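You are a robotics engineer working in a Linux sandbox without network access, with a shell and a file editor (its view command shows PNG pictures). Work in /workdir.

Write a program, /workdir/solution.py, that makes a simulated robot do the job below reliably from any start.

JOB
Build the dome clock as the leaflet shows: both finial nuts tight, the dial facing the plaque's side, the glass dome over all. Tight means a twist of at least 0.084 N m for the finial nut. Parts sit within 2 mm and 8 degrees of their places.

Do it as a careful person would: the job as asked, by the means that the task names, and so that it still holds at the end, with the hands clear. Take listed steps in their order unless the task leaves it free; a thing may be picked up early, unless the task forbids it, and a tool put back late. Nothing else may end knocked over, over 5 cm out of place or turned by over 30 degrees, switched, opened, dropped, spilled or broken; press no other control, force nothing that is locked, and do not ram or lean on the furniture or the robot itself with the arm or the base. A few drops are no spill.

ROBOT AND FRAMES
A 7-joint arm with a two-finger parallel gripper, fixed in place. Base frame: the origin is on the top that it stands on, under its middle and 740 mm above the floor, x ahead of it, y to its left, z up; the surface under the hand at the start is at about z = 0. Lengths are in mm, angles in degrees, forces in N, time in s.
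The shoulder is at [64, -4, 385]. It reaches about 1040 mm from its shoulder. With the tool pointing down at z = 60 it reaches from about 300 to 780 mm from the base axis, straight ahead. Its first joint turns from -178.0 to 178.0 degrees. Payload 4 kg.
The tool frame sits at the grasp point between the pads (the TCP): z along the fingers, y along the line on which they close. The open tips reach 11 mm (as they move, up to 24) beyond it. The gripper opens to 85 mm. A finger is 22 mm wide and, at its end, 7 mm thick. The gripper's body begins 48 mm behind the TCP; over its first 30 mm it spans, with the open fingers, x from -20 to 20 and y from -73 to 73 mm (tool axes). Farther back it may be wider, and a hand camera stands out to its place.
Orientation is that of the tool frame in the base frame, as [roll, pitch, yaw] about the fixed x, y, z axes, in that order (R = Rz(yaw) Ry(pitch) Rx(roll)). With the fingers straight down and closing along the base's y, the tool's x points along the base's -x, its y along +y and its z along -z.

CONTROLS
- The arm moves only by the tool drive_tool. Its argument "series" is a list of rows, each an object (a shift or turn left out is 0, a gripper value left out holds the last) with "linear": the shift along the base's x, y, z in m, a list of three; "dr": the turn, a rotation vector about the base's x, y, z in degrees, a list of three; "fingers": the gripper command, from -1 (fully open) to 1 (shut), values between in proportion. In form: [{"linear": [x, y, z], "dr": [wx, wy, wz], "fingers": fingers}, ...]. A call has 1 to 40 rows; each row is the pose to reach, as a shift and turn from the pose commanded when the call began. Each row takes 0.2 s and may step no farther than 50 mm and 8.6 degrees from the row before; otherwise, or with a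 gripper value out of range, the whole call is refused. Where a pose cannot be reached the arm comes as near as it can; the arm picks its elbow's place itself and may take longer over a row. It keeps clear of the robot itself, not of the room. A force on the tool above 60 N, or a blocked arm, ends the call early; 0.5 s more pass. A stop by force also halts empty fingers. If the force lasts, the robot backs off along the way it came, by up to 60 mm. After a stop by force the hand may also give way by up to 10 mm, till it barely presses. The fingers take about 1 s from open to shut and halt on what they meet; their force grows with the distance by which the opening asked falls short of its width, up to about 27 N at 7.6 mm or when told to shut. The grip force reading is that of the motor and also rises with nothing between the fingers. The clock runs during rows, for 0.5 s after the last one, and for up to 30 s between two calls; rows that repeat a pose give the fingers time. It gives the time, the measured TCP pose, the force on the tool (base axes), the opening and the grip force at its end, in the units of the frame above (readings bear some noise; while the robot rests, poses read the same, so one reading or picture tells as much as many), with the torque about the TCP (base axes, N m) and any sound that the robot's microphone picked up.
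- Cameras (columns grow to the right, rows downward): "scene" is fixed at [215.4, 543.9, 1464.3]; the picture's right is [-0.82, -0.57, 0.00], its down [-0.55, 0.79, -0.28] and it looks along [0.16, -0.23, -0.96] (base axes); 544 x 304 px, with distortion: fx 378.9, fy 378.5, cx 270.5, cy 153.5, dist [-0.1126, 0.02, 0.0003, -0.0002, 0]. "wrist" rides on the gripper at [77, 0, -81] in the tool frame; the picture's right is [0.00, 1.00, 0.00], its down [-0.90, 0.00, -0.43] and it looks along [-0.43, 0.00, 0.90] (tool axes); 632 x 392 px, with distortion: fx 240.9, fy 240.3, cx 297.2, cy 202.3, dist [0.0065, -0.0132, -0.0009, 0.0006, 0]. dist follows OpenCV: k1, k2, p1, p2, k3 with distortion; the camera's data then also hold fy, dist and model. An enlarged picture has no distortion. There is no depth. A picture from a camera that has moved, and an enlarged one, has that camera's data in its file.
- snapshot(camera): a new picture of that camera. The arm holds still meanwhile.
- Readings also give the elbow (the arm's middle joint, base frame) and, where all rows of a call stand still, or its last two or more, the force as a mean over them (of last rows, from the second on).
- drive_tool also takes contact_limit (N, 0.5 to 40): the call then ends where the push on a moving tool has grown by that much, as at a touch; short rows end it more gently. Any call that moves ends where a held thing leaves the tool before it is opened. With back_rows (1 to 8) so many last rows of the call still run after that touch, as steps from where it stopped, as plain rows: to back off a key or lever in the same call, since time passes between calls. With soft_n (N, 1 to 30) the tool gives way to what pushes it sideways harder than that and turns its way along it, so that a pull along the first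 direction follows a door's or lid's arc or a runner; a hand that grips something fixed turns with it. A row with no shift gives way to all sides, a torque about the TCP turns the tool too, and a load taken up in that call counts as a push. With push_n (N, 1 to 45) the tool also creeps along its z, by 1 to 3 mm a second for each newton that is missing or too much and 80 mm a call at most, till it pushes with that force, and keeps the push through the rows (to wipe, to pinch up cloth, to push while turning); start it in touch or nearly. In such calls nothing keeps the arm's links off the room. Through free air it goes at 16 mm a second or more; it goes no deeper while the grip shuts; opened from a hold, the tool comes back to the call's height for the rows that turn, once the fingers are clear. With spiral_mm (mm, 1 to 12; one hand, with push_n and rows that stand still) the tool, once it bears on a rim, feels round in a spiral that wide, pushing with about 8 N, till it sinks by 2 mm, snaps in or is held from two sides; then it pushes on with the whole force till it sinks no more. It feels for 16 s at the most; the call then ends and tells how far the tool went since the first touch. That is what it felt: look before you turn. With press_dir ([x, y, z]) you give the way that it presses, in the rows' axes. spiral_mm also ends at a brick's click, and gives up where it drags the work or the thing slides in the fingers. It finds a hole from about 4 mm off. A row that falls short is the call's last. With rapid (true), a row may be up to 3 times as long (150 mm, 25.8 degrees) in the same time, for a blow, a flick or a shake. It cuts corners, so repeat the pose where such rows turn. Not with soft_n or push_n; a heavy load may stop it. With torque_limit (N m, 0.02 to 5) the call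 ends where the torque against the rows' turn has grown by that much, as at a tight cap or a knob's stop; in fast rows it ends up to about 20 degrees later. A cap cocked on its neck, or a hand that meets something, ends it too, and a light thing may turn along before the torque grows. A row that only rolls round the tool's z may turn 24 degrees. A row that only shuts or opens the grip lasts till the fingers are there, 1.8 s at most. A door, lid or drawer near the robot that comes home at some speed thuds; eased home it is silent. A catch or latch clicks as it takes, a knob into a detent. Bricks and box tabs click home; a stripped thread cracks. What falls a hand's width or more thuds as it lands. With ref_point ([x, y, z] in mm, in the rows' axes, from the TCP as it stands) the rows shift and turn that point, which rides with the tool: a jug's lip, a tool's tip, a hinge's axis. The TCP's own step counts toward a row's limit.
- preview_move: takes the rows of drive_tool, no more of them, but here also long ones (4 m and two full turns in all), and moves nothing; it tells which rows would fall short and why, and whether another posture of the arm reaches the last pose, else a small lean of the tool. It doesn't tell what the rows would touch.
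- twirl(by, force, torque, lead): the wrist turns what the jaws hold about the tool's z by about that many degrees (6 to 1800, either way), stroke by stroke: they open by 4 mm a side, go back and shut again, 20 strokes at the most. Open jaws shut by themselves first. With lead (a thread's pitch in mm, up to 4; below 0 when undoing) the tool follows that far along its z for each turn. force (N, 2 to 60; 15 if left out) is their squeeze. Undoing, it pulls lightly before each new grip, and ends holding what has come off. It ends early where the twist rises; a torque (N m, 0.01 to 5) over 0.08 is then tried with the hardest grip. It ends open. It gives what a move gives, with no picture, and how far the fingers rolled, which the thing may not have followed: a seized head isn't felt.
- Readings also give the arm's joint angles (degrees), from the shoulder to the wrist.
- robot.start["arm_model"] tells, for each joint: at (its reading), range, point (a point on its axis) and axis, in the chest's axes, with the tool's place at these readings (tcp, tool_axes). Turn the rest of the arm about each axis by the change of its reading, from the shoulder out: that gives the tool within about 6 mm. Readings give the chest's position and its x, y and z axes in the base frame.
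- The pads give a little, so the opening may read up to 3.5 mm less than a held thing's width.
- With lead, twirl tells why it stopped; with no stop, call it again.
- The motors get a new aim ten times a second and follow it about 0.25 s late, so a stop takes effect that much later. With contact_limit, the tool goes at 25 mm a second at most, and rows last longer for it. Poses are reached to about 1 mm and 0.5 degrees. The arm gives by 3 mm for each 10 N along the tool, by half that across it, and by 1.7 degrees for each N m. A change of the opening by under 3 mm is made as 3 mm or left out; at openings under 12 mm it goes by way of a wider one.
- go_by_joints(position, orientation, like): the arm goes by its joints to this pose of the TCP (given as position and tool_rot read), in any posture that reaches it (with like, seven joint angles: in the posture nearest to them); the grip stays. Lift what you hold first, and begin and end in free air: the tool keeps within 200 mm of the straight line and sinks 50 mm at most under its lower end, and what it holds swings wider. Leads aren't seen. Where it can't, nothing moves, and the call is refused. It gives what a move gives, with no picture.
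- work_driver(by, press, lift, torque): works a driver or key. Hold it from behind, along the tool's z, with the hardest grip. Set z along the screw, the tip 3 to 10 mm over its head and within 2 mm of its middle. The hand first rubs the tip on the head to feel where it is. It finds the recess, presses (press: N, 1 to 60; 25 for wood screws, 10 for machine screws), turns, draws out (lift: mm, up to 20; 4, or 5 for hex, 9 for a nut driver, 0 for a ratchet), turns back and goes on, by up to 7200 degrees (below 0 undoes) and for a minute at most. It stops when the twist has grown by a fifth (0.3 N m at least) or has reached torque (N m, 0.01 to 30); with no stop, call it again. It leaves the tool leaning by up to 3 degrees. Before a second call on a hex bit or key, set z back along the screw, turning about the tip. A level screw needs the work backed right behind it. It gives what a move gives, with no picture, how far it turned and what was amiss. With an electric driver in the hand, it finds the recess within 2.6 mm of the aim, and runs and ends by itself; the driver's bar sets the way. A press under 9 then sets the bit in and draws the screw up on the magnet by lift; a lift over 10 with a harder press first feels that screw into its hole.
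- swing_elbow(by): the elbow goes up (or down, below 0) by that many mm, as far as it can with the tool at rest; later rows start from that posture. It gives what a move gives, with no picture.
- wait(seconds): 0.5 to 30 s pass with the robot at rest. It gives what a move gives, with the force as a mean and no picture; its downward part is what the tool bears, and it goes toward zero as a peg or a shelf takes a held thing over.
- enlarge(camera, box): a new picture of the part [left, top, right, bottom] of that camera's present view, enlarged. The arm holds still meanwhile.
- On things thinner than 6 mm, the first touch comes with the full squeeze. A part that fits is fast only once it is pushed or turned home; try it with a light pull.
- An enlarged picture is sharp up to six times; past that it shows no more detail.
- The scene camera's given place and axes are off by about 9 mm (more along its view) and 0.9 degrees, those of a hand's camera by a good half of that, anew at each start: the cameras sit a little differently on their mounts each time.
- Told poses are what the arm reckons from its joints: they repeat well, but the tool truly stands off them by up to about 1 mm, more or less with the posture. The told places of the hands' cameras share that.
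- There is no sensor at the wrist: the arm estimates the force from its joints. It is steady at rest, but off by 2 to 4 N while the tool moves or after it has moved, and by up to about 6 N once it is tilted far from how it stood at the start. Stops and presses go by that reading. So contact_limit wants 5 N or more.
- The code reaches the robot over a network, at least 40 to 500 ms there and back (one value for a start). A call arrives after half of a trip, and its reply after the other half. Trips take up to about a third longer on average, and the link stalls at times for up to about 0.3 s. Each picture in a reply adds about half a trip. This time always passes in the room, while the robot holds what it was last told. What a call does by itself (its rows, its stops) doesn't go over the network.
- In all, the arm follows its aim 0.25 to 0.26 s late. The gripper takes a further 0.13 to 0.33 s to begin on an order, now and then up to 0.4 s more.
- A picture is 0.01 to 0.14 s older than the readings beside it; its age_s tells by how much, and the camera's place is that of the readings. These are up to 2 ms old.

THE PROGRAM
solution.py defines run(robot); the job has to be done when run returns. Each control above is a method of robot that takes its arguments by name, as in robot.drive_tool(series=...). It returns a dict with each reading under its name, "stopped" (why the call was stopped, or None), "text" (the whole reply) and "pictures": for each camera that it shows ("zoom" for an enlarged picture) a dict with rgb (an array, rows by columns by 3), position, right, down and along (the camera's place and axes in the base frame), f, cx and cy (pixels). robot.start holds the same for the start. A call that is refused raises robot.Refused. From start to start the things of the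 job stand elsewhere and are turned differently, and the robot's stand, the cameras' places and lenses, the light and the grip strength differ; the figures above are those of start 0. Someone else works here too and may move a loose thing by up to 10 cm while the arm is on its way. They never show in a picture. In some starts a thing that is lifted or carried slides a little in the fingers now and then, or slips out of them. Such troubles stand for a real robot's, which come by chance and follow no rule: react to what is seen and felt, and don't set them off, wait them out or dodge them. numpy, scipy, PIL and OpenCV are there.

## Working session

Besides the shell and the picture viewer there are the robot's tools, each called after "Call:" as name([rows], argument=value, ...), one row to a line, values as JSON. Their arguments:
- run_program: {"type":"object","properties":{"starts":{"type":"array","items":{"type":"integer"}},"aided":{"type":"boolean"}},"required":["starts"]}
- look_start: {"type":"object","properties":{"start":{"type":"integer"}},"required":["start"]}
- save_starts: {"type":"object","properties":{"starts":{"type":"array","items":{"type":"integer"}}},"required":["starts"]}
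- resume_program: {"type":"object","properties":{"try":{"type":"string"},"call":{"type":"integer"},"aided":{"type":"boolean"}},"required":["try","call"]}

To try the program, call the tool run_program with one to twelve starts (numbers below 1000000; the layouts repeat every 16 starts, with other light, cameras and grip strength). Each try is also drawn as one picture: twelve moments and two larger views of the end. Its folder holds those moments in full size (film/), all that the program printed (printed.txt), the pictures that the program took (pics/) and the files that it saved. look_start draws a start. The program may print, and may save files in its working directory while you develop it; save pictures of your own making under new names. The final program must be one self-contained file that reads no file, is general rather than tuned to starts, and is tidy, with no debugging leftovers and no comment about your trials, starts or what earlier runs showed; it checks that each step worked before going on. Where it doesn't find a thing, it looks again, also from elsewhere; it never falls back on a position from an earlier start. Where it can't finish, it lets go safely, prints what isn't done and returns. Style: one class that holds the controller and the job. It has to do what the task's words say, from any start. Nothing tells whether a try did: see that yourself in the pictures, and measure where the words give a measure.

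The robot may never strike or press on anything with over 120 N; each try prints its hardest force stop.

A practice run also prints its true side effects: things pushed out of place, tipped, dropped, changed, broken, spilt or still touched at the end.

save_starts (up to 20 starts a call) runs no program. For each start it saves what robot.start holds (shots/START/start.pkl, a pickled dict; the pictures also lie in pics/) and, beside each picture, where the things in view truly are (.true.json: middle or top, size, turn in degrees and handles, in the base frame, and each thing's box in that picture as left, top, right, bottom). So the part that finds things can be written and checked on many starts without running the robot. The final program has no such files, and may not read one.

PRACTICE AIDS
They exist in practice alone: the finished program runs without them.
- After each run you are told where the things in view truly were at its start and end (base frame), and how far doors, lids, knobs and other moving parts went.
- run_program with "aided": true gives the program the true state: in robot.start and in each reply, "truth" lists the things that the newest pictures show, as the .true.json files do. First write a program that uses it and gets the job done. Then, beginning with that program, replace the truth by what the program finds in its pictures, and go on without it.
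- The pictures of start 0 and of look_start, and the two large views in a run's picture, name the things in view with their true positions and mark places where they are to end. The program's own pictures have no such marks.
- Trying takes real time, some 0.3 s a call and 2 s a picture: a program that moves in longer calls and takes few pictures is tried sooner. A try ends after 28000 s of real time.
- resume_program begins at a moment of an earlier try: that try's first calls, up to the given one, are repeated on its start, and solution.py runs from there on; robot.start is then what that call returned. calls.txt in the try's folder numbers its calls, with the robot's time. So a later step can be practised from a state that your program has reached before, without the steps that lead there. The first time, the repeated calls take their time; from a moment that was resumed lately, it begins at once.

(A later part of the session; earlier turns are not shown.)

```bash
cd /workdir && cat dev/p6.py
```

```text
    def search(self):
        """Looks for the missing parts around the places where something was lost, and then all over the table."""
        while self.lost:
            place = self.lost.pop() * [1, 1, 0]
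            if self.missing() and DOME not in self.missing():
                self.withdraw()
                self.open_to(85)
                self.floor = LOOSE_TOP
                views = self.look(place, 150, 4, 22, 400, but=self.things)
                self.scan(views, grid(-170, 170, -170, 170, 2.5, 0, shift(place)))
                if self.missing() and np.linalg.norm(place - self.the(BASE).pose[:3, 3]) < 130:
                    self.scan_clock()
        if self.missing():
            self.withdraw()
            self.open_to(85)
            self.scan(self.survey(), self.whole_table())
        if self.missing():
            self.scan_clock()

    def lose(self, thing):
        """Forgets where a thing is, but not where to begin the search for it."""
        self.things.remove(thing)
        self.lost.append(carry(thing.pose, thing.kind.shape.middle))

    def loose(self, kind):
        """A loose part of a kind, after a search if need be: one that lies on the clock, else the nearest."""
        if not any(thing.kind is kind and thing.seat is None for thing in self.things):
            self.search()
        for thing in sorted(self.things, key=lambda thing: (self.support(thing.pose[:3, 3]) < PLATE_TOP,
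                                                            np.linalg.norm(thing.pose[:3, 3] - self.tool[:3, 3]))):
            if thing.kind is kind and thing.seat is None:
                return thing
        raise Trouble(f"no {kind.name} was found")

    def note(self, thing, pose):
        """Notes a new pose of a thing; what is seated on it goes along."""
        change, thing.pose = pose @ inverse(thing.pose), pose
        for other in self.things:
            if other.seat is not None and other.kind.host is thing.kind:
                self.note(other, change @ other.pose)

    def refit(self, thing, views, reach, slack, enough=SEEN):
        """Corrects the pose of a thing by some views, and tells whether they show it."""
        slack = (*slack[:5], slack[5] if thing.kind.period else 0.01)
        others = self.others(thing) + ([(self.held.kind.shape, self.tool @ self.grip.hold, 1.0)] if self.held else [])

        def settle(T):
            return fit(thing.kind.shape, T, views, others, np.geomspace(reach, 0.2, 5), slack)

        pose, share, length = settle(thing.pose)
        if share < 0.4 and reach >= 2:
            rivals = [settle(shift(1.3 * reach * heading(degrees)) @ thing.pose) for degrees in range(0, 360, 45)]
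            rival = max(rivals, key=lambda result: result[1] * result[2])
            if rival[1] > max(0.3, share + 0.08):
                pose, share, length = rival
        seen = share > enough and length > 10
        if seen:
            self.note(thing, pose)
        return seen

    # ------------------------------------------------------------------------------- planning

    def access(self, kind, grip, pose, cloud, rise):
        """How hard it is to have the hand on a thing at a pose and to rise from there, with the opening to use."""
        tool = pose @ inverse(grip.hold)
        joints, awkward = posture(tool, self.joints)
        best = Record(cost=np.inf)
        if joints is None or posture(shift(Z * rise) @ tool, joints)[0] is None or not passes(*limbs(joints)[:2], cloud):
            return best
        own = carry(pose, kind.shape.cloud)
        if kind is NUT and pose[2, 3] > 80:
            awkward += abs(joints[6] - STROKE / 2)
        for penalty, play, margin in ((30, 6, 1), (12, 9, 2), (0, 9, 4)):
            gap = max(grip.width + play, 13)
            margin -= 0.8 * (grip is self.grip)  # what is in the hand never lies there quite as planned
            if not (all(self.clear(tool, opening, cloud, margin, 1.0) for opening in (gap, grip.width))
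                    and not touches(hand(round(gap)), tool, own, 1.0, 1.0)):
                break
            best = Record(cost=penalty + 0.3 * awkward + self.misgivings(tool), tool=tool, pose=pose, gap=gap, grip=grip)
        return best

    def goal(self, kind, seat):
        """The pose in which a part is to sit, given its seat on the base."""
        host = self.the(kind.host)
        return host.pose @ inverse(host.seat) @ seat

    def placing(self, kind, grip, seat, cloud):
        """The best way to put a part, held with some grip, on its seat, and from how high it has to drop there."""
        best = Record(cost=np.inf)
        if kind is NUT and not coaxial(grip) or angle(grip.hold[:3, 2], -Z) > 62:
            return best
        for drop in kind.drops:
            for pose in kind.variants(shift(Z * drop) @ self.goal(kind, seat)) if 3 * drop < best.cost else ():
                way = self.access(kind, grip, pose, cloud, kind.entry + 25)
                way.cost, way.drop = way.cost + 3 * drop, drop
                best = min(best, way, key=lambda way: way.cost)
        return best

    def choose_grip(self, thing, estimate, outlook, rough=False):
        """The best way to pick a thing up. What follows is judged by a quick estimate and by a thorough outlook."""
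        kind, cloud = thing.kind, self.obstacles(but=[thing])
        poses = np.array([thing.pose] if rough else kind.variants(thing.pose))
        options = []
        for grip in rough_grips(thing) if rough else grips(kind):
            bound = grip.cost + estimate(grip)
            tools = poses @ inverse(grip.hold)
            bottoms = (tools[:, 2, :3] @ hand(round(grip.width)).corners.T).min(axis=1) + tools[:, 2, 3]
            above = (bottoms > self.support(thing.pose[:3, 3], -8) + 1) & (tools[:, 2, 2] < -0.3) & (bound < np.inf)
            options += [(bound + 30 * abs(tools[i, 2, 1]) + self.dice.random(), grip, poses[i]) for i in np.nonzero(above)[0]]
        best, outlooks = Record(cost=np.inf), {}
        for bound, grip, pose in sorted(options, key=lambda option: option[0]):
            if bound > best.cost - 15 or len(outlooks) > 40:
                break
            if outlooks.get(id(grip), 0) < np.inf:
                way = self.access(kind, grip, pose, cloud, 50)
                if bound + way.cost < best.cost:
                    if id(grip) not in outlooks:
                        outlooks[id(grip)] = outlook(grip, cloud)
                    way.cost += bound + outlooks[id(grip)]
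                    best = min(best, way, key=lambda way: way.cost)
        return best

    def hindrance(self, points, but=()):
        """How much the hand would be hindered in handling a part from all sides at each of some places on the table."""
        out, cloud = np.linalg.norm((points - SHOULDER)[:, :2], axis=1), self.obstacles(but)[::4]
        space = np.min([(cdist(points[:, :2], part[:, :2]) - 0.7 * np.minimum(part[:, 2], 150)).min(axis=1)
                        for part in np.array_split(cloud, 40)], axis=0)
        awkward = 0.25 * np.abs(out - 450) + 0.8 * np.maximum(bearing((points - SHOULDER).T) - 55, 0)
        return np.where(self.over_table(points, -70) & (out > 330) & (out < 640), awkward + np.maximum(90 - space, 0), np.inf)

    def free_spots(self):
        """Places on the table with room all around, the best first."""
        points = grid(-100, 700, -600, 700, 20).reshape(-1, 3)
        return points[np.argsort(self.hindrance(points) + 10 * self.dice.random(len(points)))]

    # ------------------------------------------------------------------------------- handling

    def stereo(self, place, size):
        """Close views of a place from where the hand is and, if there is room, from a little to the side before."""
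        here, cloud, views = self.aim, self.obstacles(), []
        for side in SIDES:
            aside = shift(Z * 15) @ here @ shift(0, 45 * side, 0)
            if all(self.clear(shift(Z * 15) @ here @ shift(0, step * side, 0), self.gap, cloud, 5, 5, self.grip)
                   for step in (9, 18, 27, 36, 45)) and posture(aside, self.joints)[0] is not None:
                self.rise(15)
                self.check(self.glide(aside))
                views.append(self.close_up(place, size))
                self.check(self.glide(shift(Z * 15) @ here))
                self.check(self.glide(here))
                break
        return views + [self.close_up(place, size)]

    def grasp(self, thing, way):
        """Closes the fingers on a thing, after a last look at where it is, unless something hides it by then."""
        if way.cost == np.inf:
            raise Trouble(f"the hand cannot get at the {thing.kind.name}")
        kind, grip, thing.pose = thing.kind, way.grip, way.pose
        self.withdraw()
        self.open_to(way.gap)
        self.travel(shift(Z * 25) @ way.tool)
        middle = carry(thing.pose, kind.shape.middle)
        views = self.stereo(middle, kind.shape.radius + 6)
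        level = thing.pose[2, 2] > 0.9998
        seen = self.refit(thing, views, 2.5, (3, 3, 0.7, 0.1, 0.1, 5) if level or kind is BALL else (3, 3, 1, 4, 4, 4))
        if not seen and best_views(views, middle, self.others(thing)):
            self.lose(thing)
            raise Trouble(f"the {kind.name} is no longer where it was")
        tool = thing.pose @ inverse(grip.hold)
        tool[2, 3] = max(tool[2, 3], way.tool[2, 3] - 0.5)
        self.check(self.lower(shift(Z * 15) @ tool, 5))
        self.check(self.lower(tool, 3))
        ground = self.support(thing.pose[:3, 3])
        if carry(thing.pose, grip.point)[2] < ground + 3.5:  # a thin plate needs the fingertips on its support
            self.check(self.glide(shift(Z * (ground - 1.2 - lowest(hand(round(grip.width)), tool))) @ tool, 1))
        self.open_to(0)
        if not max(grip.width - 4.5, EMPTY) < self.gap < grip.width + 2.5:
            self.open_to(way.gap)
            self.lose(thing)
            raise Trouble(f"the fingers missed the {kind.name}")
        self.held, self.grip = thing, Record(hold=inverse(self.tool) @ thing.pose, width=grip.width)

    def pick(self, thing, way):
        self.grasp(thing, way)
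        self.rise(22, 4)
        self.sight_held()

    def sight_held(self):
        """Measures how the held thing lies in the hand, where it may have slid. Returns the view."""
        kind, expected = self.held.kind, self.tool @ self.grip.hold
        view = self.close_up(carry(expected, kind.shape.middle) - 4 * Z, kind.shape.radius + 10)
        pitch = 0.01 if kind is BALL else 1.0

        def settle(T, play):
            return fit(kind.shape, T, [view], self.others(), np.geomspace(0.6 + play / 3, 0.2, 5),
                       (play, 0.6, play, 0.5 * pitch, 4 * play * pitch, 0.5 * pitch), expected, axes=self.tool[:3, :3])

        pose, share, length = settle(expected, 0.7)
        if share < 0.4 or np.linalg.norm(pose[:3, 3] - expected[:3, 3]) > 1.5:
            pivot = self.tool @ shift(Z * (fingertip(self.grip.width) - 4))
            starts = [pivot @ shift(x, 0, z) @ turn(Y, tilt) @ inverse(pivot) @ expected
                      for x, z, tilt in product((0, 4, -4), (0, 4, -4, 8), (0,) if kind is BALL else (0, 12, -12))]
            pose, share, length = max((settle(T, 5) for T in starts), key=lambda result: result[1] * result[2])
        if share < SEEN or length < 10:
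            raise Trouble(f"the {kind.name} is not seen in the fingers")
        self.grip.hold = inverse(self.tool) @ pose
        return view

    def let_go(self, gap):
        """Opens the fingers and rises clear of what they held."""
        self.held = self.grip = None
        self.open_to(gap)
        self.rise(25, 5)

    def resting_place(self):
        """The best way to put the held thing on a free spot, as upright as the hand can.

        A crest that is held flat goes on a post instead, where the hand can take it at a slant.
        """
        kind, cloud = self.held.kind, self.obstacles()
        costs, heights = releases(kind, self.grip)
        flat = kind is CREST and costs.min() < 130
        spots = [carry(self.the(LEFT_BOARD).pose, PEDESTAL)] if flat else self.free_spots()[:40:3]
        best = Record(cost=np.inf)
        for i in np.argsort(costs)[:2 if flat else 30]:
            for rank, spot in enumerate(spots):
                for towards in range(0, 360, 20) if costs[i] + 4 * rank < best.cost - 15 else ():
                    pose = pointing(towards, LEANS[i], Z * (heights[i] + self.support(spot))) @ self.grip.hold
                    pose = shift(spot - carry(pose, kind.shape.middle) * [1, 1, 0]) @ pose
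                    way = self.access(kind, self.grip, pose, cloud, 50)
                    way.cost, way.spot = way.cost + costs[i] + 4 * rank, spot
                    if flat and way.cost < best.cost:
                        way.cost += self.choose_grip(Thing(kind, pose), lambda grip: 3 * abs(grip.pitch), lambda *_: 0).cost
                    best = min(best, way, key=lambda way: way.cost)
        if best.cost == np.inf:
            raise Trouble(f"there is no place to set the {kind.name} down")
        return best

    def set_down(self):
        """Sets the held thing down and sees how it came to rest."""
        thing, kind, way = self.held, self.held.kind, self.resting_place()
        self.travel(shift(Z * 15) @ way.tool)
        if self.lower(way.tool, 2) and self.tool[2, 3] > way.tool[2, 3] + 6:
            raise Trouble(f"something is in the way of the {kind.name}")
        self.let_go(way.gap + 4)
        self.withdraw()
        self.open_to(85)
        if kind is not DOME:
            self.things.remove(thing)
            self.floor = LOOSE_TOP
            thing = self.identify(way.spot, [kind])
            self.floor = 0.0
        if thing:
            thing.staged = True
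        else:
            self.lost.append(way.spot)
            self.search()

    def examine_ball(self, ball):
        """Looks all around a ball for its hole. One that shows no hole stands on it."""
        self.open_to(85)
        middle = carry(ball.pose, 7.5 * Z)
        views = self.look(middle, 12, 2, 35, 135, but=[ball]) + self.look(middle, 12, 6, 75, 135, but=[ball])
        if not self.refit(ball, views, 1.5, (2, 2, 0.7, 0.01, 0.01, 0.01)):
            self.lose(ball)
            raise Trouble("the ball is no longer where it was")
        middle = carry(ball.pose, 7.5 * Z)
        hole, plainness = find_hole(ball.pose, views, self.others(ball))
        ball.pose = shift(middle) @ swing(-Z, hole if plainness > 12 else -Z) @ shift(-7.5 * Z)

    def staging(self, thing):
        """The best way to pick a thing up in order to set it down elsewhere."""
        for rough in (False, True):
            way = self.choose_grip(thing, lambda grip: releases(thing.kind, grip)[0].min(), lambda *_: 50, rough)
            if way.cost < np.inf:
                break
        return way

    def make_room(self, thing):
        """Sets aside a loose part that keeps the hand from a thing."""
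        options = []
        for other in list(self.things):
            distance = np.linalg.norm(other.pose[:2, 3] - thing.pose[:2, 3])
            if other is not thing and other.kind.holds and other.seat is None and distance < 260:
                self.things.remove(other)
                helps = self.staging(thing).cost < np.inf
                self.things.append(other)
                if helps or distance < 45 + other.kind.shape.radius and not other.staged:
                    options.append((distance - 300 * helps, other))
        for _, other in sorted(options, key=lambda option: option[0]):
            way = self.staging(other)
            if way.cost < np.inf:
                self.pick(other, way)
                return self.set_down()
        raise Trouble(f"the hand cannot get at the {thing.kind.name}")

    def fetch(self, kind, seat):
        """Takes a part of a kind with a grip that serves to put it on its seat, by way of a free spot if need be."""
        for _ in range(6):
            thing = self.loose(kind)
            if kind is BALL and (thing.staged or self.hindrance(thing.pose[None, :3, 3], [thing])[0] < 35):
                thing.staged = True
                self.examine_ball(thing)
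            upright = angle(thing.pose[:3, 2], Z) < 3 and (kind is not BALL or thing.staged)
            direct = staging = Record(cost=np.inf)
            if upright or kind in (CARRIER, CREST, DOME):
                direct = self.choose_grip(thing, lambda grip: 0.4 * abs(grip.pitch),
                                          lambda grip, cloud: self.placing(kind, grip, seat, cloud).cost)
            if direct.cost > 70 and not (thing.staged and direct.cost < np.inf):
                staging = self.staging(thing)
            if min(direct.cost, staging.cost) == np.inf:
                self.make_room(thing)
                continue
            self.pick(thing, direct if direct.cost < staging.cost else staging)
            if direct.cost < staging.cost:
                return thing
            self.set_down()
        raise Trouble(f"the {kind.name} could not be turned upright")
```

```bash
cd /workdir && cat dev/p7.py dev/p4b.py dev/patch.py
```

```text
    # ------------------------------------------------------------------------------- building

    def sight_base(self):
        """Measures where the base stands, and tells whether it was seen there."""
        base = self.the(BASE)
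        return self.refit(base, [self.close_up(carry(base.pose, 40 * Z), 75)], 2.5, (2, 2, 0.7, 0.15, 0.15, 2))

    def insist(self, seen):
        """Gives up a try, and looks for the clock anew, unless it was seen where it was expected."""
        if not seen:
            self.find_clock()
            raise Trouble("the clock is not where it was")

    def over_seat(self, seat, height):
        """The tool's pose that puts the held part at a height over its seat."""
        kind = self.held.kind
        return shift(Z * height) @ kind.nearest(self.goal(kind, seat), self.tool @ self.grip.hold) @ inverse(self.grip.hold)

    def engage(self, seat, above, below):
        """Lines the held part up by sight just above some height over its seat, and lowers it gently to another."""
        host = self.the(self.held.kind.host)
        slack = (0.5, 0.5, 0.4, 0.1, 0.1, 10 if host.kind is CARRIER else 0.5)
        for force, nudge in [(6, 0 * X), (10, 0 * X)] + [(10, s * 0.8 * axis) for axis in (X, Y) for s in SIDES]:
            for height in (above + 4, above + 1.8):
                view = self.sight_held()
                seen = self.sight_base()
                self.insist(self.refit(host, [view], 1.0, slack, SEEN if seen else SURE) or seen)
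                self.check(self.glide(self.over_seat(seat, height), 2))
            goal = shift(self.tool[:3, :3] @ nudge * [1, 1, 0]) @ self.over_seat(seat, below)
            if not self.glide(goal, 0.7, contact_limit=force) and self.tool[2, 3] < goal[2, 3] + 1.3:
                return
            self.check(self.glide(self.over_seat(seat, above + 7), 3))
        raise Trouble(f"the {self.held.kind.name} does not go on")

    def insert(self, seat):
        """Puts the held part on its seat. A nut stays in the fingers, on the end of its rod."""
        kind = self.held.kind
        way = self.placing(kind, self.grip, seat, self.obstacles())
        if way.cost == np.inf:
            raise Trouble(f"the {kind.name} cannot be put in place as it is held")
        above = shift(Z * (kind.entry + 9 - way.drop)) @ way.tool
        sunk = -lowest(BASE.shape, OVER) - lowest(kind.shape, above @ self.grip.hold)
        if sunk > 0 and self.reach(shift(Z * (sunk + 15)) @ above):
            self.insist(self.sight_base())
        self.travel(above)
        engaged = max(kind.entry - 4, way.drop)
        self.engage(seat, kind.entry, engaged)
        if kind is DOME:
            self.check(self.lower(self.over_seat(seat, DOME_ENTRY + 9), 4))
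            self.engage(seat, DOME_ENTRY, DOME_ENTRY - 4)
        if kind is not NUT:
            drop = min(way.drop, 2) if kind is CREST else way.drop
            if engaged > drop + 0.9:
                self.lower(self.over_seat(seat, drop), 3 if kind.entry > 20 else 1)
            self.let_go(way.gap)

    def sits(self, thing, seat, play=0.0):
        """Whether a part is known to be on a seat, or within some play straight above it."""
        goal = thing.kind.nearest(self.goal(thing.kind, seat), thing.pose)
        off = carry(thing.pose, thing.kind.shape.middle) - carry(goal, thing.kind.shape.middle)
        return np.linalg.norm(off - Z * np.clip(off[2], 0, play)) < 1.8 and np.linalg.norm(twist(goal, thing.pose)) < 6

    def inspect(self, thing, seat, views, enough):
        """Looks for a part at its seat, in some views and then from several sides. Tells whether it was seen."""
        kind = thing.kind
        goal = kind.nearest(self.goal(kind, seat), thing.pose)
        thing.pose = goal
        if views and self.refit(thing, views, 1.5, (0.5, 0.5, 3, 2, 2, 5), SURE) and self.sits(thing, seat):
            return True
        middle, size = carry(goal, kind.shape.middle), kind.shape.radius + 10
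        thing.pose = shift(Z * min(kind.entry, 14)) @ goal
        views = views + self.look(middle, size, 3, 55, 140 + size, but=[thing], seen=views)
        for least, height in product((SURE + 0.1, enough), (0, 4, 8)):
            thing.pose = shift(Z * height) @ goal
            if self.refit(thing, views, 3, (3, 3, 8, 10, 10, 10), least):
                return True
        return False

    def confirm(self, thing, seat):
        """Makes sure that a part is on its seat, and notes where it is."""
        kind = thing.kind
        self.sight_base()
        goal = kind.nearest(self.goal(kind, seat), thing.pose)
        if not self.inspect(thing, seat, [self.close_up(carry(goal, kind.shape.middle), kind.shape.radius + 10)], SEEN):
            self.lose(thing)
        elif self.sits(thing, seat):
            thing.seat = inverse(self.goal(kind, np.eye(4))) @ kind.nearest(self.goal(kind, seat), thing.pose)
            return
        raise Trouble(f"the {kind.name} is not on its seat")

    def stranded(self, kind, seat):
        """The part that a mishap has left on a seat, or on the end of the rod above it, if there is one."""
        goal = self.goal(kind, seat)
        near = [np.linalg.norm((place - goal[:3, 3])[:2]) < 40 for place in self.lost]
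        if kind in self.missing() and (any(near) or not self.lost):
            self.things.append(Thing(kind, goal))
            try:
                self.withdraw()
                self.open_to(85)
                seen = self.inspect(self.things[-1], seat, [], SURE)
            finally:
                thing = self.things.pop()
            self.things += [thing] * seen
        return next((thing for thing in self.things if thing.kind is kind and thing.seat is None
                     and self.sits(thing, seat, kind.entry if kind is NUT else 0)), None)

    def tighten(self, nut, seat):
        """Screws a nut down, stroke by stroke, until it has twice withstood the tightening torque."""
        if not self.held:
            self.grasp(nut, self.choose_grip(nut, lambda grip: 0 if coaxial(grip) else np.inf, lambda *_: 0))
        goal, hold = self.goal(NUT, seat), pointing(bearing(self.tool[:3, 0])) @ shift(-self.grip.hold[:3, 3] * [0, 1, 1])
        self.held = self.grip = None
        withstood = 0
        for torque in TORQUES:
            reply = self.robot.twirl(by=STROKE, force=20, torque=torque, lead=PITCH)
            stopped = self.read(reply) or ""
            if self.gap <= EMPTY or "nothing" in stopped:
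                self.lose(nut)
                raise Trouble("the finial nut is not on its rod")
            withstood += "torque asked" in stopped
            nut.pose = shift(Z * max(nut.pose[2, 3] - goal[2, 3] - PITCH * reply["fingers rolled"] / 360, 0)) @ goal
            self.check(self.glide(shift(nut.pose[:3, 3]) @ hold))
            if withstood == 2:
                return self.let_go(self.gap)
        raise Trouble("the finial nut does not get tight")

    def square_carrier(self):
        """Turns the carrier back to its place, since it turns freely as the balls go on."""
        base, carrier = self.the(BASE), self.the(CARRIER)
        for _ in range(4):
            views = self.look(carry(base.pose, 35 * Z), 70, 2, 20, 230, but=self.clock())
            self.insist(self.refit(base, views, 2.5, (2, 2, 0.7, 0.15, 0.15, 2))
                        and self.refit(carrier, views, 2.5, (0.5, 0.5, 0.5, 0.5, 0.5, 15)))
            if abs(wrap(bearing((inverse(base.pose) @ carrier.pose)[:3, 0]), 90)) < 1.5:
                return
            way = self.choose_grip(carrier, lambda grip: abs(grip.pitch), lambda *_: 0)
            self.grasp(carrier, way)
            axis, before = shift(carrier.pose[:3, 3]), carrier.pose
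            error = wrap(bearing((inverse(base.pose) @ carrier.pose)[:3, 0]), 90)
            self.glide(axis @ turn(Z, -error) @ inverse(axis) @ self.aim)
            after, carrier.pose = carrier.pose, before
            self.note(carrier, after)
            self.let_go(way.gap)

    def assemble(self, kind, seat):
        """Takes a step of the leaflet and checks it. After a mishap the part may be on its seat, or its rod, already."""
        thing = self.stranded(kind, seat)
        if self.lost:
            self.search()
        if not thing:
            if kind in (PLINTH, PLATFORM) and not any(thing.kind is kind for thing in self.clock()):
                self.square_carrier()
            thing = self.fetch(kind, seat)
            self.insert(seat)
        if kind is NUT:
            self.tighten(thing, seat)
        self.confirm(thing, seat)

    def recover(self):
        """Gets the hand clear and empty after a mishap."""
        self.floor = 0.0
        self.withdraw()
        if self.held:
            self.set_down()

    def retire(self):
        """Leaves the hand empty and well clear of everything."""
        self.recover()
        self.glide(shift(Z * 60) @ self.aim)

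    def attempt(self, step, *arguments):
        """Tries a step several times, and tells whether it has worked."""
        for failures in range(12):
            try:
                if failures:
                    self.recover()
                step(*arguments)
                return True
            except (Trouble, self.robot.Refused) as trouble:
                print(f"A mishap: {trouble}.")
        return False

    def build(self):
        """Takes the steps of the leaflet in turn, and tells which of them are left undone."""
        steps = list(STEPS)
        if self.attempt(self.take_stock):
            while steps and self.attempt(self.assemble, *steps[0]):
                steps.pop(0)
        self.attempt(self.retire)
        print("Not fitted: " + ", ".join(kind.name for kind, _ in steps) + "." if steps else "The clock is built.")


def find_hole(ball, views, others):
    """The likeliest direction of a ball's hole, and how plainly the views show its rims there."""
    count = 4000
    tilt = np.arccos(np.linspace(-0.999, 0.9, count))
    axes = Rotation.from_euler("yz", np.column_stack([tilt, 2.39996 * np.arange(count)])).as_matrix().transpose(0, 2, 1)
    around = np.array([heading(degrees) for degrees in range(0, 360, 18)])
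    rims = np.concatenate([radius * around - depth * Z for radius, depth in ((4, 7.5), (2.9, 7.5), (2.1, 6.7))]) @ axes
    along = np.tile(np.cross(Z, around), (3, 1)) @ axes
    scores = np.zeros(count)
    for view in views:
        middle = carry(fit(BALL.shape, ball, [view], others, (1, 0.5, 0.25), (1, 1, 1, 0.1, 0.1, 0.1))[0], 7.5 * Z)
        eye = unit(view.pose[:3, 3] - middle)
        pixels, depth, normal = (values.reshape(count, 60, -1) for values in
                                 edge_geometry(view, shift(middle), rims.reshape(-1, 3), along.reshape(-1, 3)))
        scale = view.f / depth.mean()
        smooth = channels(view, 0.35 * scale)
        detail = (channels(view, 0.1 * scale) - smooth) / (smooth[..., :1] + 25)
        step = np.linalg.norm(np.subtract(*(sample(detail, pixels + s * 0.16 * scale * normal) for s in SIDES)), axis=-1)
        facing = (-axes[:, 2] @ eye > 0.15)[:, None] | ((rims @ eye > 0) & (np.arange(60) < 20))
        length = np.linalg.norm(np.cross(along, eye), axis=-1) * facing * (np.linalg.norm(np.cross(rims, eye), axis=-1) < 8)
        scores += np.sum(length * (step ** 2 / (step ** 2 + 0.05 ** 2) - 0.3), axis=1)
    return -axes[scores.argmax(), 2], scores.max()


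# -------------------------------------------------------------------------------------- gripping

LEANS = np.arange(-40, 70, 2)


@lru_cache(None)
def grips(kind):
    """The ways to hold a kind of thing: its pose in the hand, its width there, and how poor a grip that is."""
    ways = []
    for (point, across, width, depths), pitch, offset in product(kind.holds, range(-170, 171, 5), (0, 3.5, -3.5, 7, -7)):
        for depth, skew in product(depths, (0, 18, -18) if kind is NUT else (0,)):
            hold = (shift(offset, 0, fingertip(width) - depth) @ turn(Y, 180 + pitch) @ turn(X, skew)
                    @ turn(Z, 90 - across) @ shift(-point))
            x, y, z = carry(hold, kind.shape.cloud).T
            askew = 0.17 * abs(skew)
            if not np.any((abs(x) < 12) & (abs(y) > (width + askew) / 2 + 1.5) & (z < fingertip(width) + 1)):
                cost = (0.2 * offset ** 2 + 12 * (depths[0] / depth - 1) + 0.1 * abs(pitch) + 3 * abs(skew)
                        + 20 * (width != kind.holds[0][2]))
                ways.append(Record(hold=hold, point=point, width=width + askew, pitch=pitch, cost=cost))
    return ways


def rough_grips(thing):
    """Further ways to hold a thing just as it lies, with level jaws that meet it on opposite sides."""
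    cloud, ways = carry(thing.pose, thing.kind.shape.cloud), []
    middle = cloud.mean(axis=0)
    for towards, lean, offset, height in product(range(0, 360, 10), range(-20, 61, 20), range(-28, 29, 7), (0, 4, 9, 18, 30)):
        height += cloud[:, 2].min() + 1.4 + 11 * np.sin(np.radians(abs(lean))) - middle[2]
        tips = pointing(towards, lean, middle + offset * heading(towards) + height * Z)
        points = carry(inverse(tips), cloud)
        points = points[(np.abs(points[:, 0]) < 11.5) & (points[:, 2] < 0.5)]
        firm = points[(np.abs(points[:, 0]) < 9.5) & (points[:, 2] < -1.8)]
        if len(firm):
            low, high = points[:, 1].min(), points[:, 1].max()
            sides = [firm[np.abs(firm[:, 1] - side) < 0.6] for side in (low, high)]
            width = round(high - low)
            if 3 < width < 70 and all(map(len, sides)):
                askew = cdist(sides[0][:, ::2], sides[1][:, ::2]).min() / width
                point = carry(tips, (sides[0].mean(axis=0) + sides[1].mean(axis=0)) / 2)
                tool = tips @ shift(0, (low + high) / 2, -fingertip(width))
                cost = 80 * askew + 1.5 * np.linalg.norm((point - middle)[:2]) + 60 / -firm[:, 2].min() + 0.1 * abs(lean)
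                ways += [Record(hold=inverse(tool) @ thing.pose, point=carry(inverse(thing.pose), point), width=width,
                                pitch=lean, cost=cost)] * int(askew < 0.65)
    return ways


def coaxial(grip):
    """Whether a grip holds a thing so that the wrist turns it about its own axis."""
    return abs(grip.hold[0, 3]) < 1.5 and angle(grip.hold[:3, 2], -Z) < 4


def lowest(shape, T):
    return (shape.corners @ T[2, :3]).min() + T[2, 3]


@lru_cache(None)
def undersides(width):
    """For each lean of the tool, which way is up in the hand, and how far the hand reaches down as it lets go."""
    tools = [pointing(0, lean) for lean in LEANS]
    return np.array([T[2, :3] for T in tools]), np.array([lowest(hand(round(width)), T) for T in tools])


def releases(kind, grip):
    """For each lean of the tool, how badly a held thing would stand if set down so, and the TCP's height for that."""
    ups, hand_bottom = undersides(grip.width)
    bottom = (carry(grip.hold, kind.shape.corners) @ ups.T).min(axis=0)
    tilt = np.degrees(np.arccos(np.clip(ups @ grip.hold[:3, 2], -1, 1)))
    drop = np.maximum(bottom - hand_bottom + 1.3, 0.5)
    cost = np.where(tilt < kind.settles, 30 * tilt / max(kind.settles, 1), 100 + np.maximum(np.abs(tilt - 80) / 2, 4 * (tilt - 100)))
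    if kind is CREST:
        cost = 100 + 3 * np.abs(tilt - 90) + np.degrees(np.arccos(np.abs(ups @ grip.hold[:3, 1]).clip(0, 1)))
    return cost + 4 * drop ** 2 + 0.1 * np.abs(LEANS), drop - bottom

import pickle,time,sys,traceback
np.set_printoptions(suppress=True,precision=2,linewidth=170)
ALL=[BASE,CUP,CARRIER,BALL,PLINTH,COLUMN,PLATFORM,NUT,MOVEMENT,CREST,DOME,LEFT_BOARD,RIGHT_BOARD,LEAFLET,STAND];KN={k.name:k for k in ALL}
class Spy:
    def __init__(s,robot): s.r=robot;s.n=0;s.start=robot.start;s.Refused=robot.Refused;s.truth={};s.f=open('log.txt','w',buffering=1);s.last=None;s.known={}
    def log(s,*a): print(f'[{s.n}]',*a,file=s.f)
    def __getattr__(s,name):
        def call(**k):
            s.n+=1
            try: r=getattr(s.r,name)(**k)
            except s.Refused as e: s.log(name,'REFUSED',e,np.round(k.get('like',0)),np.round(k.get('position',0)),'from',s.c.joints.round());raise
            if 'truth' in r:
                s.truth=r['truth']
                for t in s.truth:
                    old=s.known.setdefault(t['name'],[]);p=np.array(t['centre'],float)
                    if not any(np.linalg.norm(p-o)<10 for o in old) and not(s.c.held and np.linalg.norm(p-s.c.held.pose[:3,3])<330 and s.c.held.kind.name.split()[-1] in t['name']):
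                        if s.n>60: s.log('  NEWPOS',t['name'],p,'tilt',t['tilt'],'nearest old',min([int(np.linalg.norm(p-o)) for o in old],default=-1),'tool',s.c.tool[:3,3].round())
                        old.append(p)
            if 'position' in r:
                s.last=r;extra={a:b for a,b in k.items() if a not in('series','position','orientation','like')}
                s.log(' .',name[:5],len(k.get('series',[])),extra or '',r['position'],r['tool_rot'],'F',r['contact_force'],'g',r['finger_gap'],'q',[round(x) for x in r['joint angles']],'t',r['clock'],*(['STOP',r['stopped']] if r['stopped'] else []),*[f'{a}={r[a]}' for a in r if 'sound' in a or 'heard' in a])
                if name not in('drive_tool','go_by_joints') or r['stopped']: s.log('   TEXT',r['text'][:700].replace('\n',' | '))
            return r
        return call
def state(c):
    return dict(things=[(t.kind.name,t.pose.copy(),t.seat,t.staged) for t in c.things],held=c.things.index(c.held) if c.held in c.things else None,grip=c.grip and dict(vars(c.grip)),
        tool=c.tool,gap=c.gap,**{a:getattr(c,a,None) for a in('correction','mat','wood','table','mount','wall','aim','floor','lost','joints')})
def instrument(c,spy):
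    G=globals();out=open('fits.pkl','wb')
    class LOG:
        def append(e): pickle.dump(e,out);out.flush()
    pic=c.picture
    def picture(*a,**k):
        v=pic(*a,**k);v.name=spy.n;v.tool=c.tool;v.gap=c.gap
        if c.held: spy.log('  off aim',(c.tool-c.aim)[:3,3],twist(c.aim,c.tool))
        return v
    c.picture=picture
    PNG=set()
    def pv(v):
        png=None if v.name in PNG else cv2.imencode('.png',v.rgb)[1];PNG.add(v.name)
        return dict(png=png,name=v.name,pose=v.pose,told=v.told,f=v.f,centre=v.centre,tool=v.tool,gap=v.gap)
    f0=G['fit'];f1=G['recognise'];f2=G['find_hole']
    def fit(shape,T,views,*a,**k):
        r=f0(shape,T,views,*a,**k);who=sys._getframe(1).f_code.co_name
        if who=='settle' and sys._getframe(2).f_code.co_name=='refit':
            fr=sys._getframe(2);who='refit' if T is fr.f_locals['thing'].pose else 'rival'
            if who=='rival' and r[1]>.3: spy.log('    rival',r[0][:3,3]-fr.f_locals['thing'].pose[:3,3],f'share {r[1]:.2f} len {r[2]:.0f}')
        if who in('refit','settle'):
            kind=[x for x in ALL if x.shape is shape][0];d=r[0][:3,3]-T[:3,3];w=twist(T,r[0])
            if who=='settle': d=d@c.tool[:3,:3];w=w@c.tool[:3,:3]
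            if who=='settle' and sys._getframe(2).f_code.co_name!='sight_held': return r
            spy.log('  fit',who,kind.name,[v.name for v in views],'d',d,'w',w,f'share {r[1]:.2f} len {r[2]:.0f}')
            s=state(c);LOG.append(dict(n=spy.n,who=who,kind=kind.name,prior=T,pose=r[0],share=r[1],views=[pv(v) for v in views],state=s,truth=spy.truth))
        return r
    def recognise(guesses,hints,views,*a):
        r=f1(guesses,hints,views,*a);L=sys._getframe(1).f_locals;kinds=L.get('kinds') or list(dict.fromkeys(c.missing()))
        spots=L.get('spots') or [L['spot']+Z*h for h in {float(c.support(L['spot'],12*s)) for s in SIDES}]
        spy.log('  recognise',[v.name for v in views],r and f'{r.kind.name} {carry(r.pose,r.kind.shape.middle)} tilt {angle(r.pose[:3,2],Z):.0f} share {r.share:.2f}')
        s=state(c);LOG.append(dict(n=spy.n,who='recognise',kinds=[k.name for k in kinds],spots=spots,kind=r and r.kind.name,pose=r and r.pose,views=[pv(v) for v in views],state=s,truth=spy.truth))
        return r
    def find_hole(ball,views,others):
        r=f2(ball,views,others);tr=[t['tilt'] for t in spy.truth if 'ball' in t['name'] and np.linalg.norm(t['centre']-ball[:3,3])<14]
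        spy.log('  hole',f'tilt {angle(r[0],-Z):.0f} az {bearing(r[0]):.0f} score {r[1]:.1f} truth',tr)
        s=state(c);LOG.append(dict(n=spy.n,who='hole',kind=BALL.name,pose=ball,views=[pv(v) for v in views],state=s,truth=spy.truth))
        return r
    G.update(fit=fit,recognise=recognise,find_hole=find_hole)
    def wrapm(name,show):
        m=getattr(c,name)
        def w(*a,**k):
            if name in('assemble','insert','tighten','set_down','search','examine_ball'): pickle.dump(dict(state(c),lenses=c.lenses),open(f'state_{spy.n}.pkl','wb'))
            spy.log('==',name,show(*a),f'cpu {time.process_time():.0f}')
            try: return m(*a,**k)
            except Trouble as e: spy.log('!! TROUBLE in',name,e);raise
        setattr(c,name,w)
    def way(w): T=w.tool;return f"c{w.cost:.0f} pitch{w.grip.pitch} hold{w.grip.hold[:3,3]} gap{w.gap} lean{np.degrees(np.arcsin(T[2,0])):.0f}/{np.degrees(np.arcsin(T[2,1])):.0f}"
    wrapm('assemble',lambda k,s:k.name);wrapm('pick',lambda t,w:f'{t.kind.name} {t.pose[:3,3]} tilt {angle(t.pose[:3,2],Z):.0f} '+way(w));wrapm('insert',lambda s:c.held.kind.name)
    for n in('set_down','tighten','recover','survey','take_stock','square_carrier','search','examine_ball','find_clock','make_room','scan_clock'): wrapm(n,lambda *a:'')
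    m1=c.detour;m2=c.follow;m3=c.sight_fingers;m4=c.stranded
    def detour(*a): r=m1(*a);spy.log('  DETOUR',r and len(r),len(a[0]),len(a[1]));return r
    def follow(*a):
        r=m2(*a)
        if not r: spy.log('  SETBACK')
        return r
    def sight_fingers(v): a=c.correction;m3(v);spy.log('  FINGERS',(c.mount@c.correction-c.mount@a)[:3,3])
    def stranded(k,s):
        r=m4(k,s)
        if r: spy.log('  STRANDED',k.name)
        return r
    c.detour,c.follow,c.sight_fingers,c.stranded=detour,follow,sight_fingers,stranded
    m0=c.confirm
    def confirm(t,seat):
        try: m0(t,seat)
        finally: g=t.kind.nearest(c.goal(t.kind,seat),t.pose);spy.log('  SEATED',t.kind.name,t.seat is not None,carry(t.pose,t.kind.shape.middle)-carry(g,t.kind.shape.middle),twist(g,t.pose))
    c.confirm=confirm
    return LOG
def run(robot):
    spy=Spy(robot)
    if RESUME:
        s=pickle.load(open(RESUME,'rb'));spy.start=dict(robot.start,pictures=s['lenses']);spy.n=int(RESUME.split('_')[-1][:-4])
    c=spy.c=Clockmaker(spy)
    if RESUME:
        for a in('correction','mat','wood','table','mount','wall','aim'): setattr(c,a,s[a])
        c.wood=tuple(c.wood);c.things=[];c.lost=s.get('lost') or []
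        for n,T,seat,st in s['things']: t=Thing(KN[n],T);t.seat=seat;t.staged=st;c.things.append(t)
        if s['held'] is not None: c.held=c.things[s['held']];c.grip=Record(**s['grip'])
    LOG=instrument(c,spy)
    try: main(c)
    except SystemExit: pass
    except Exception: traceback.print_exc(file=sys.stdout)
    for t in spy.truth: spy.log('END',t['name'],t['centre'],t['yaw'],t['tilt'])
    import resource;print('MB',resource.getrusage(0).ru_maxrss//1024,'calls',spy.n,'cpu',round(time.process_time()))
def main(c):
    if not RESUME: return c.build()
    steps=STEPS[len(c.clock())-1:]
    if c.held or c.lost: c.attempt(c.recover)
    while steps and c.attempt(c.assemble,*steps[0]): steps.pop(0)
    c.attempt(c.retire);print('left',len(steps))
```

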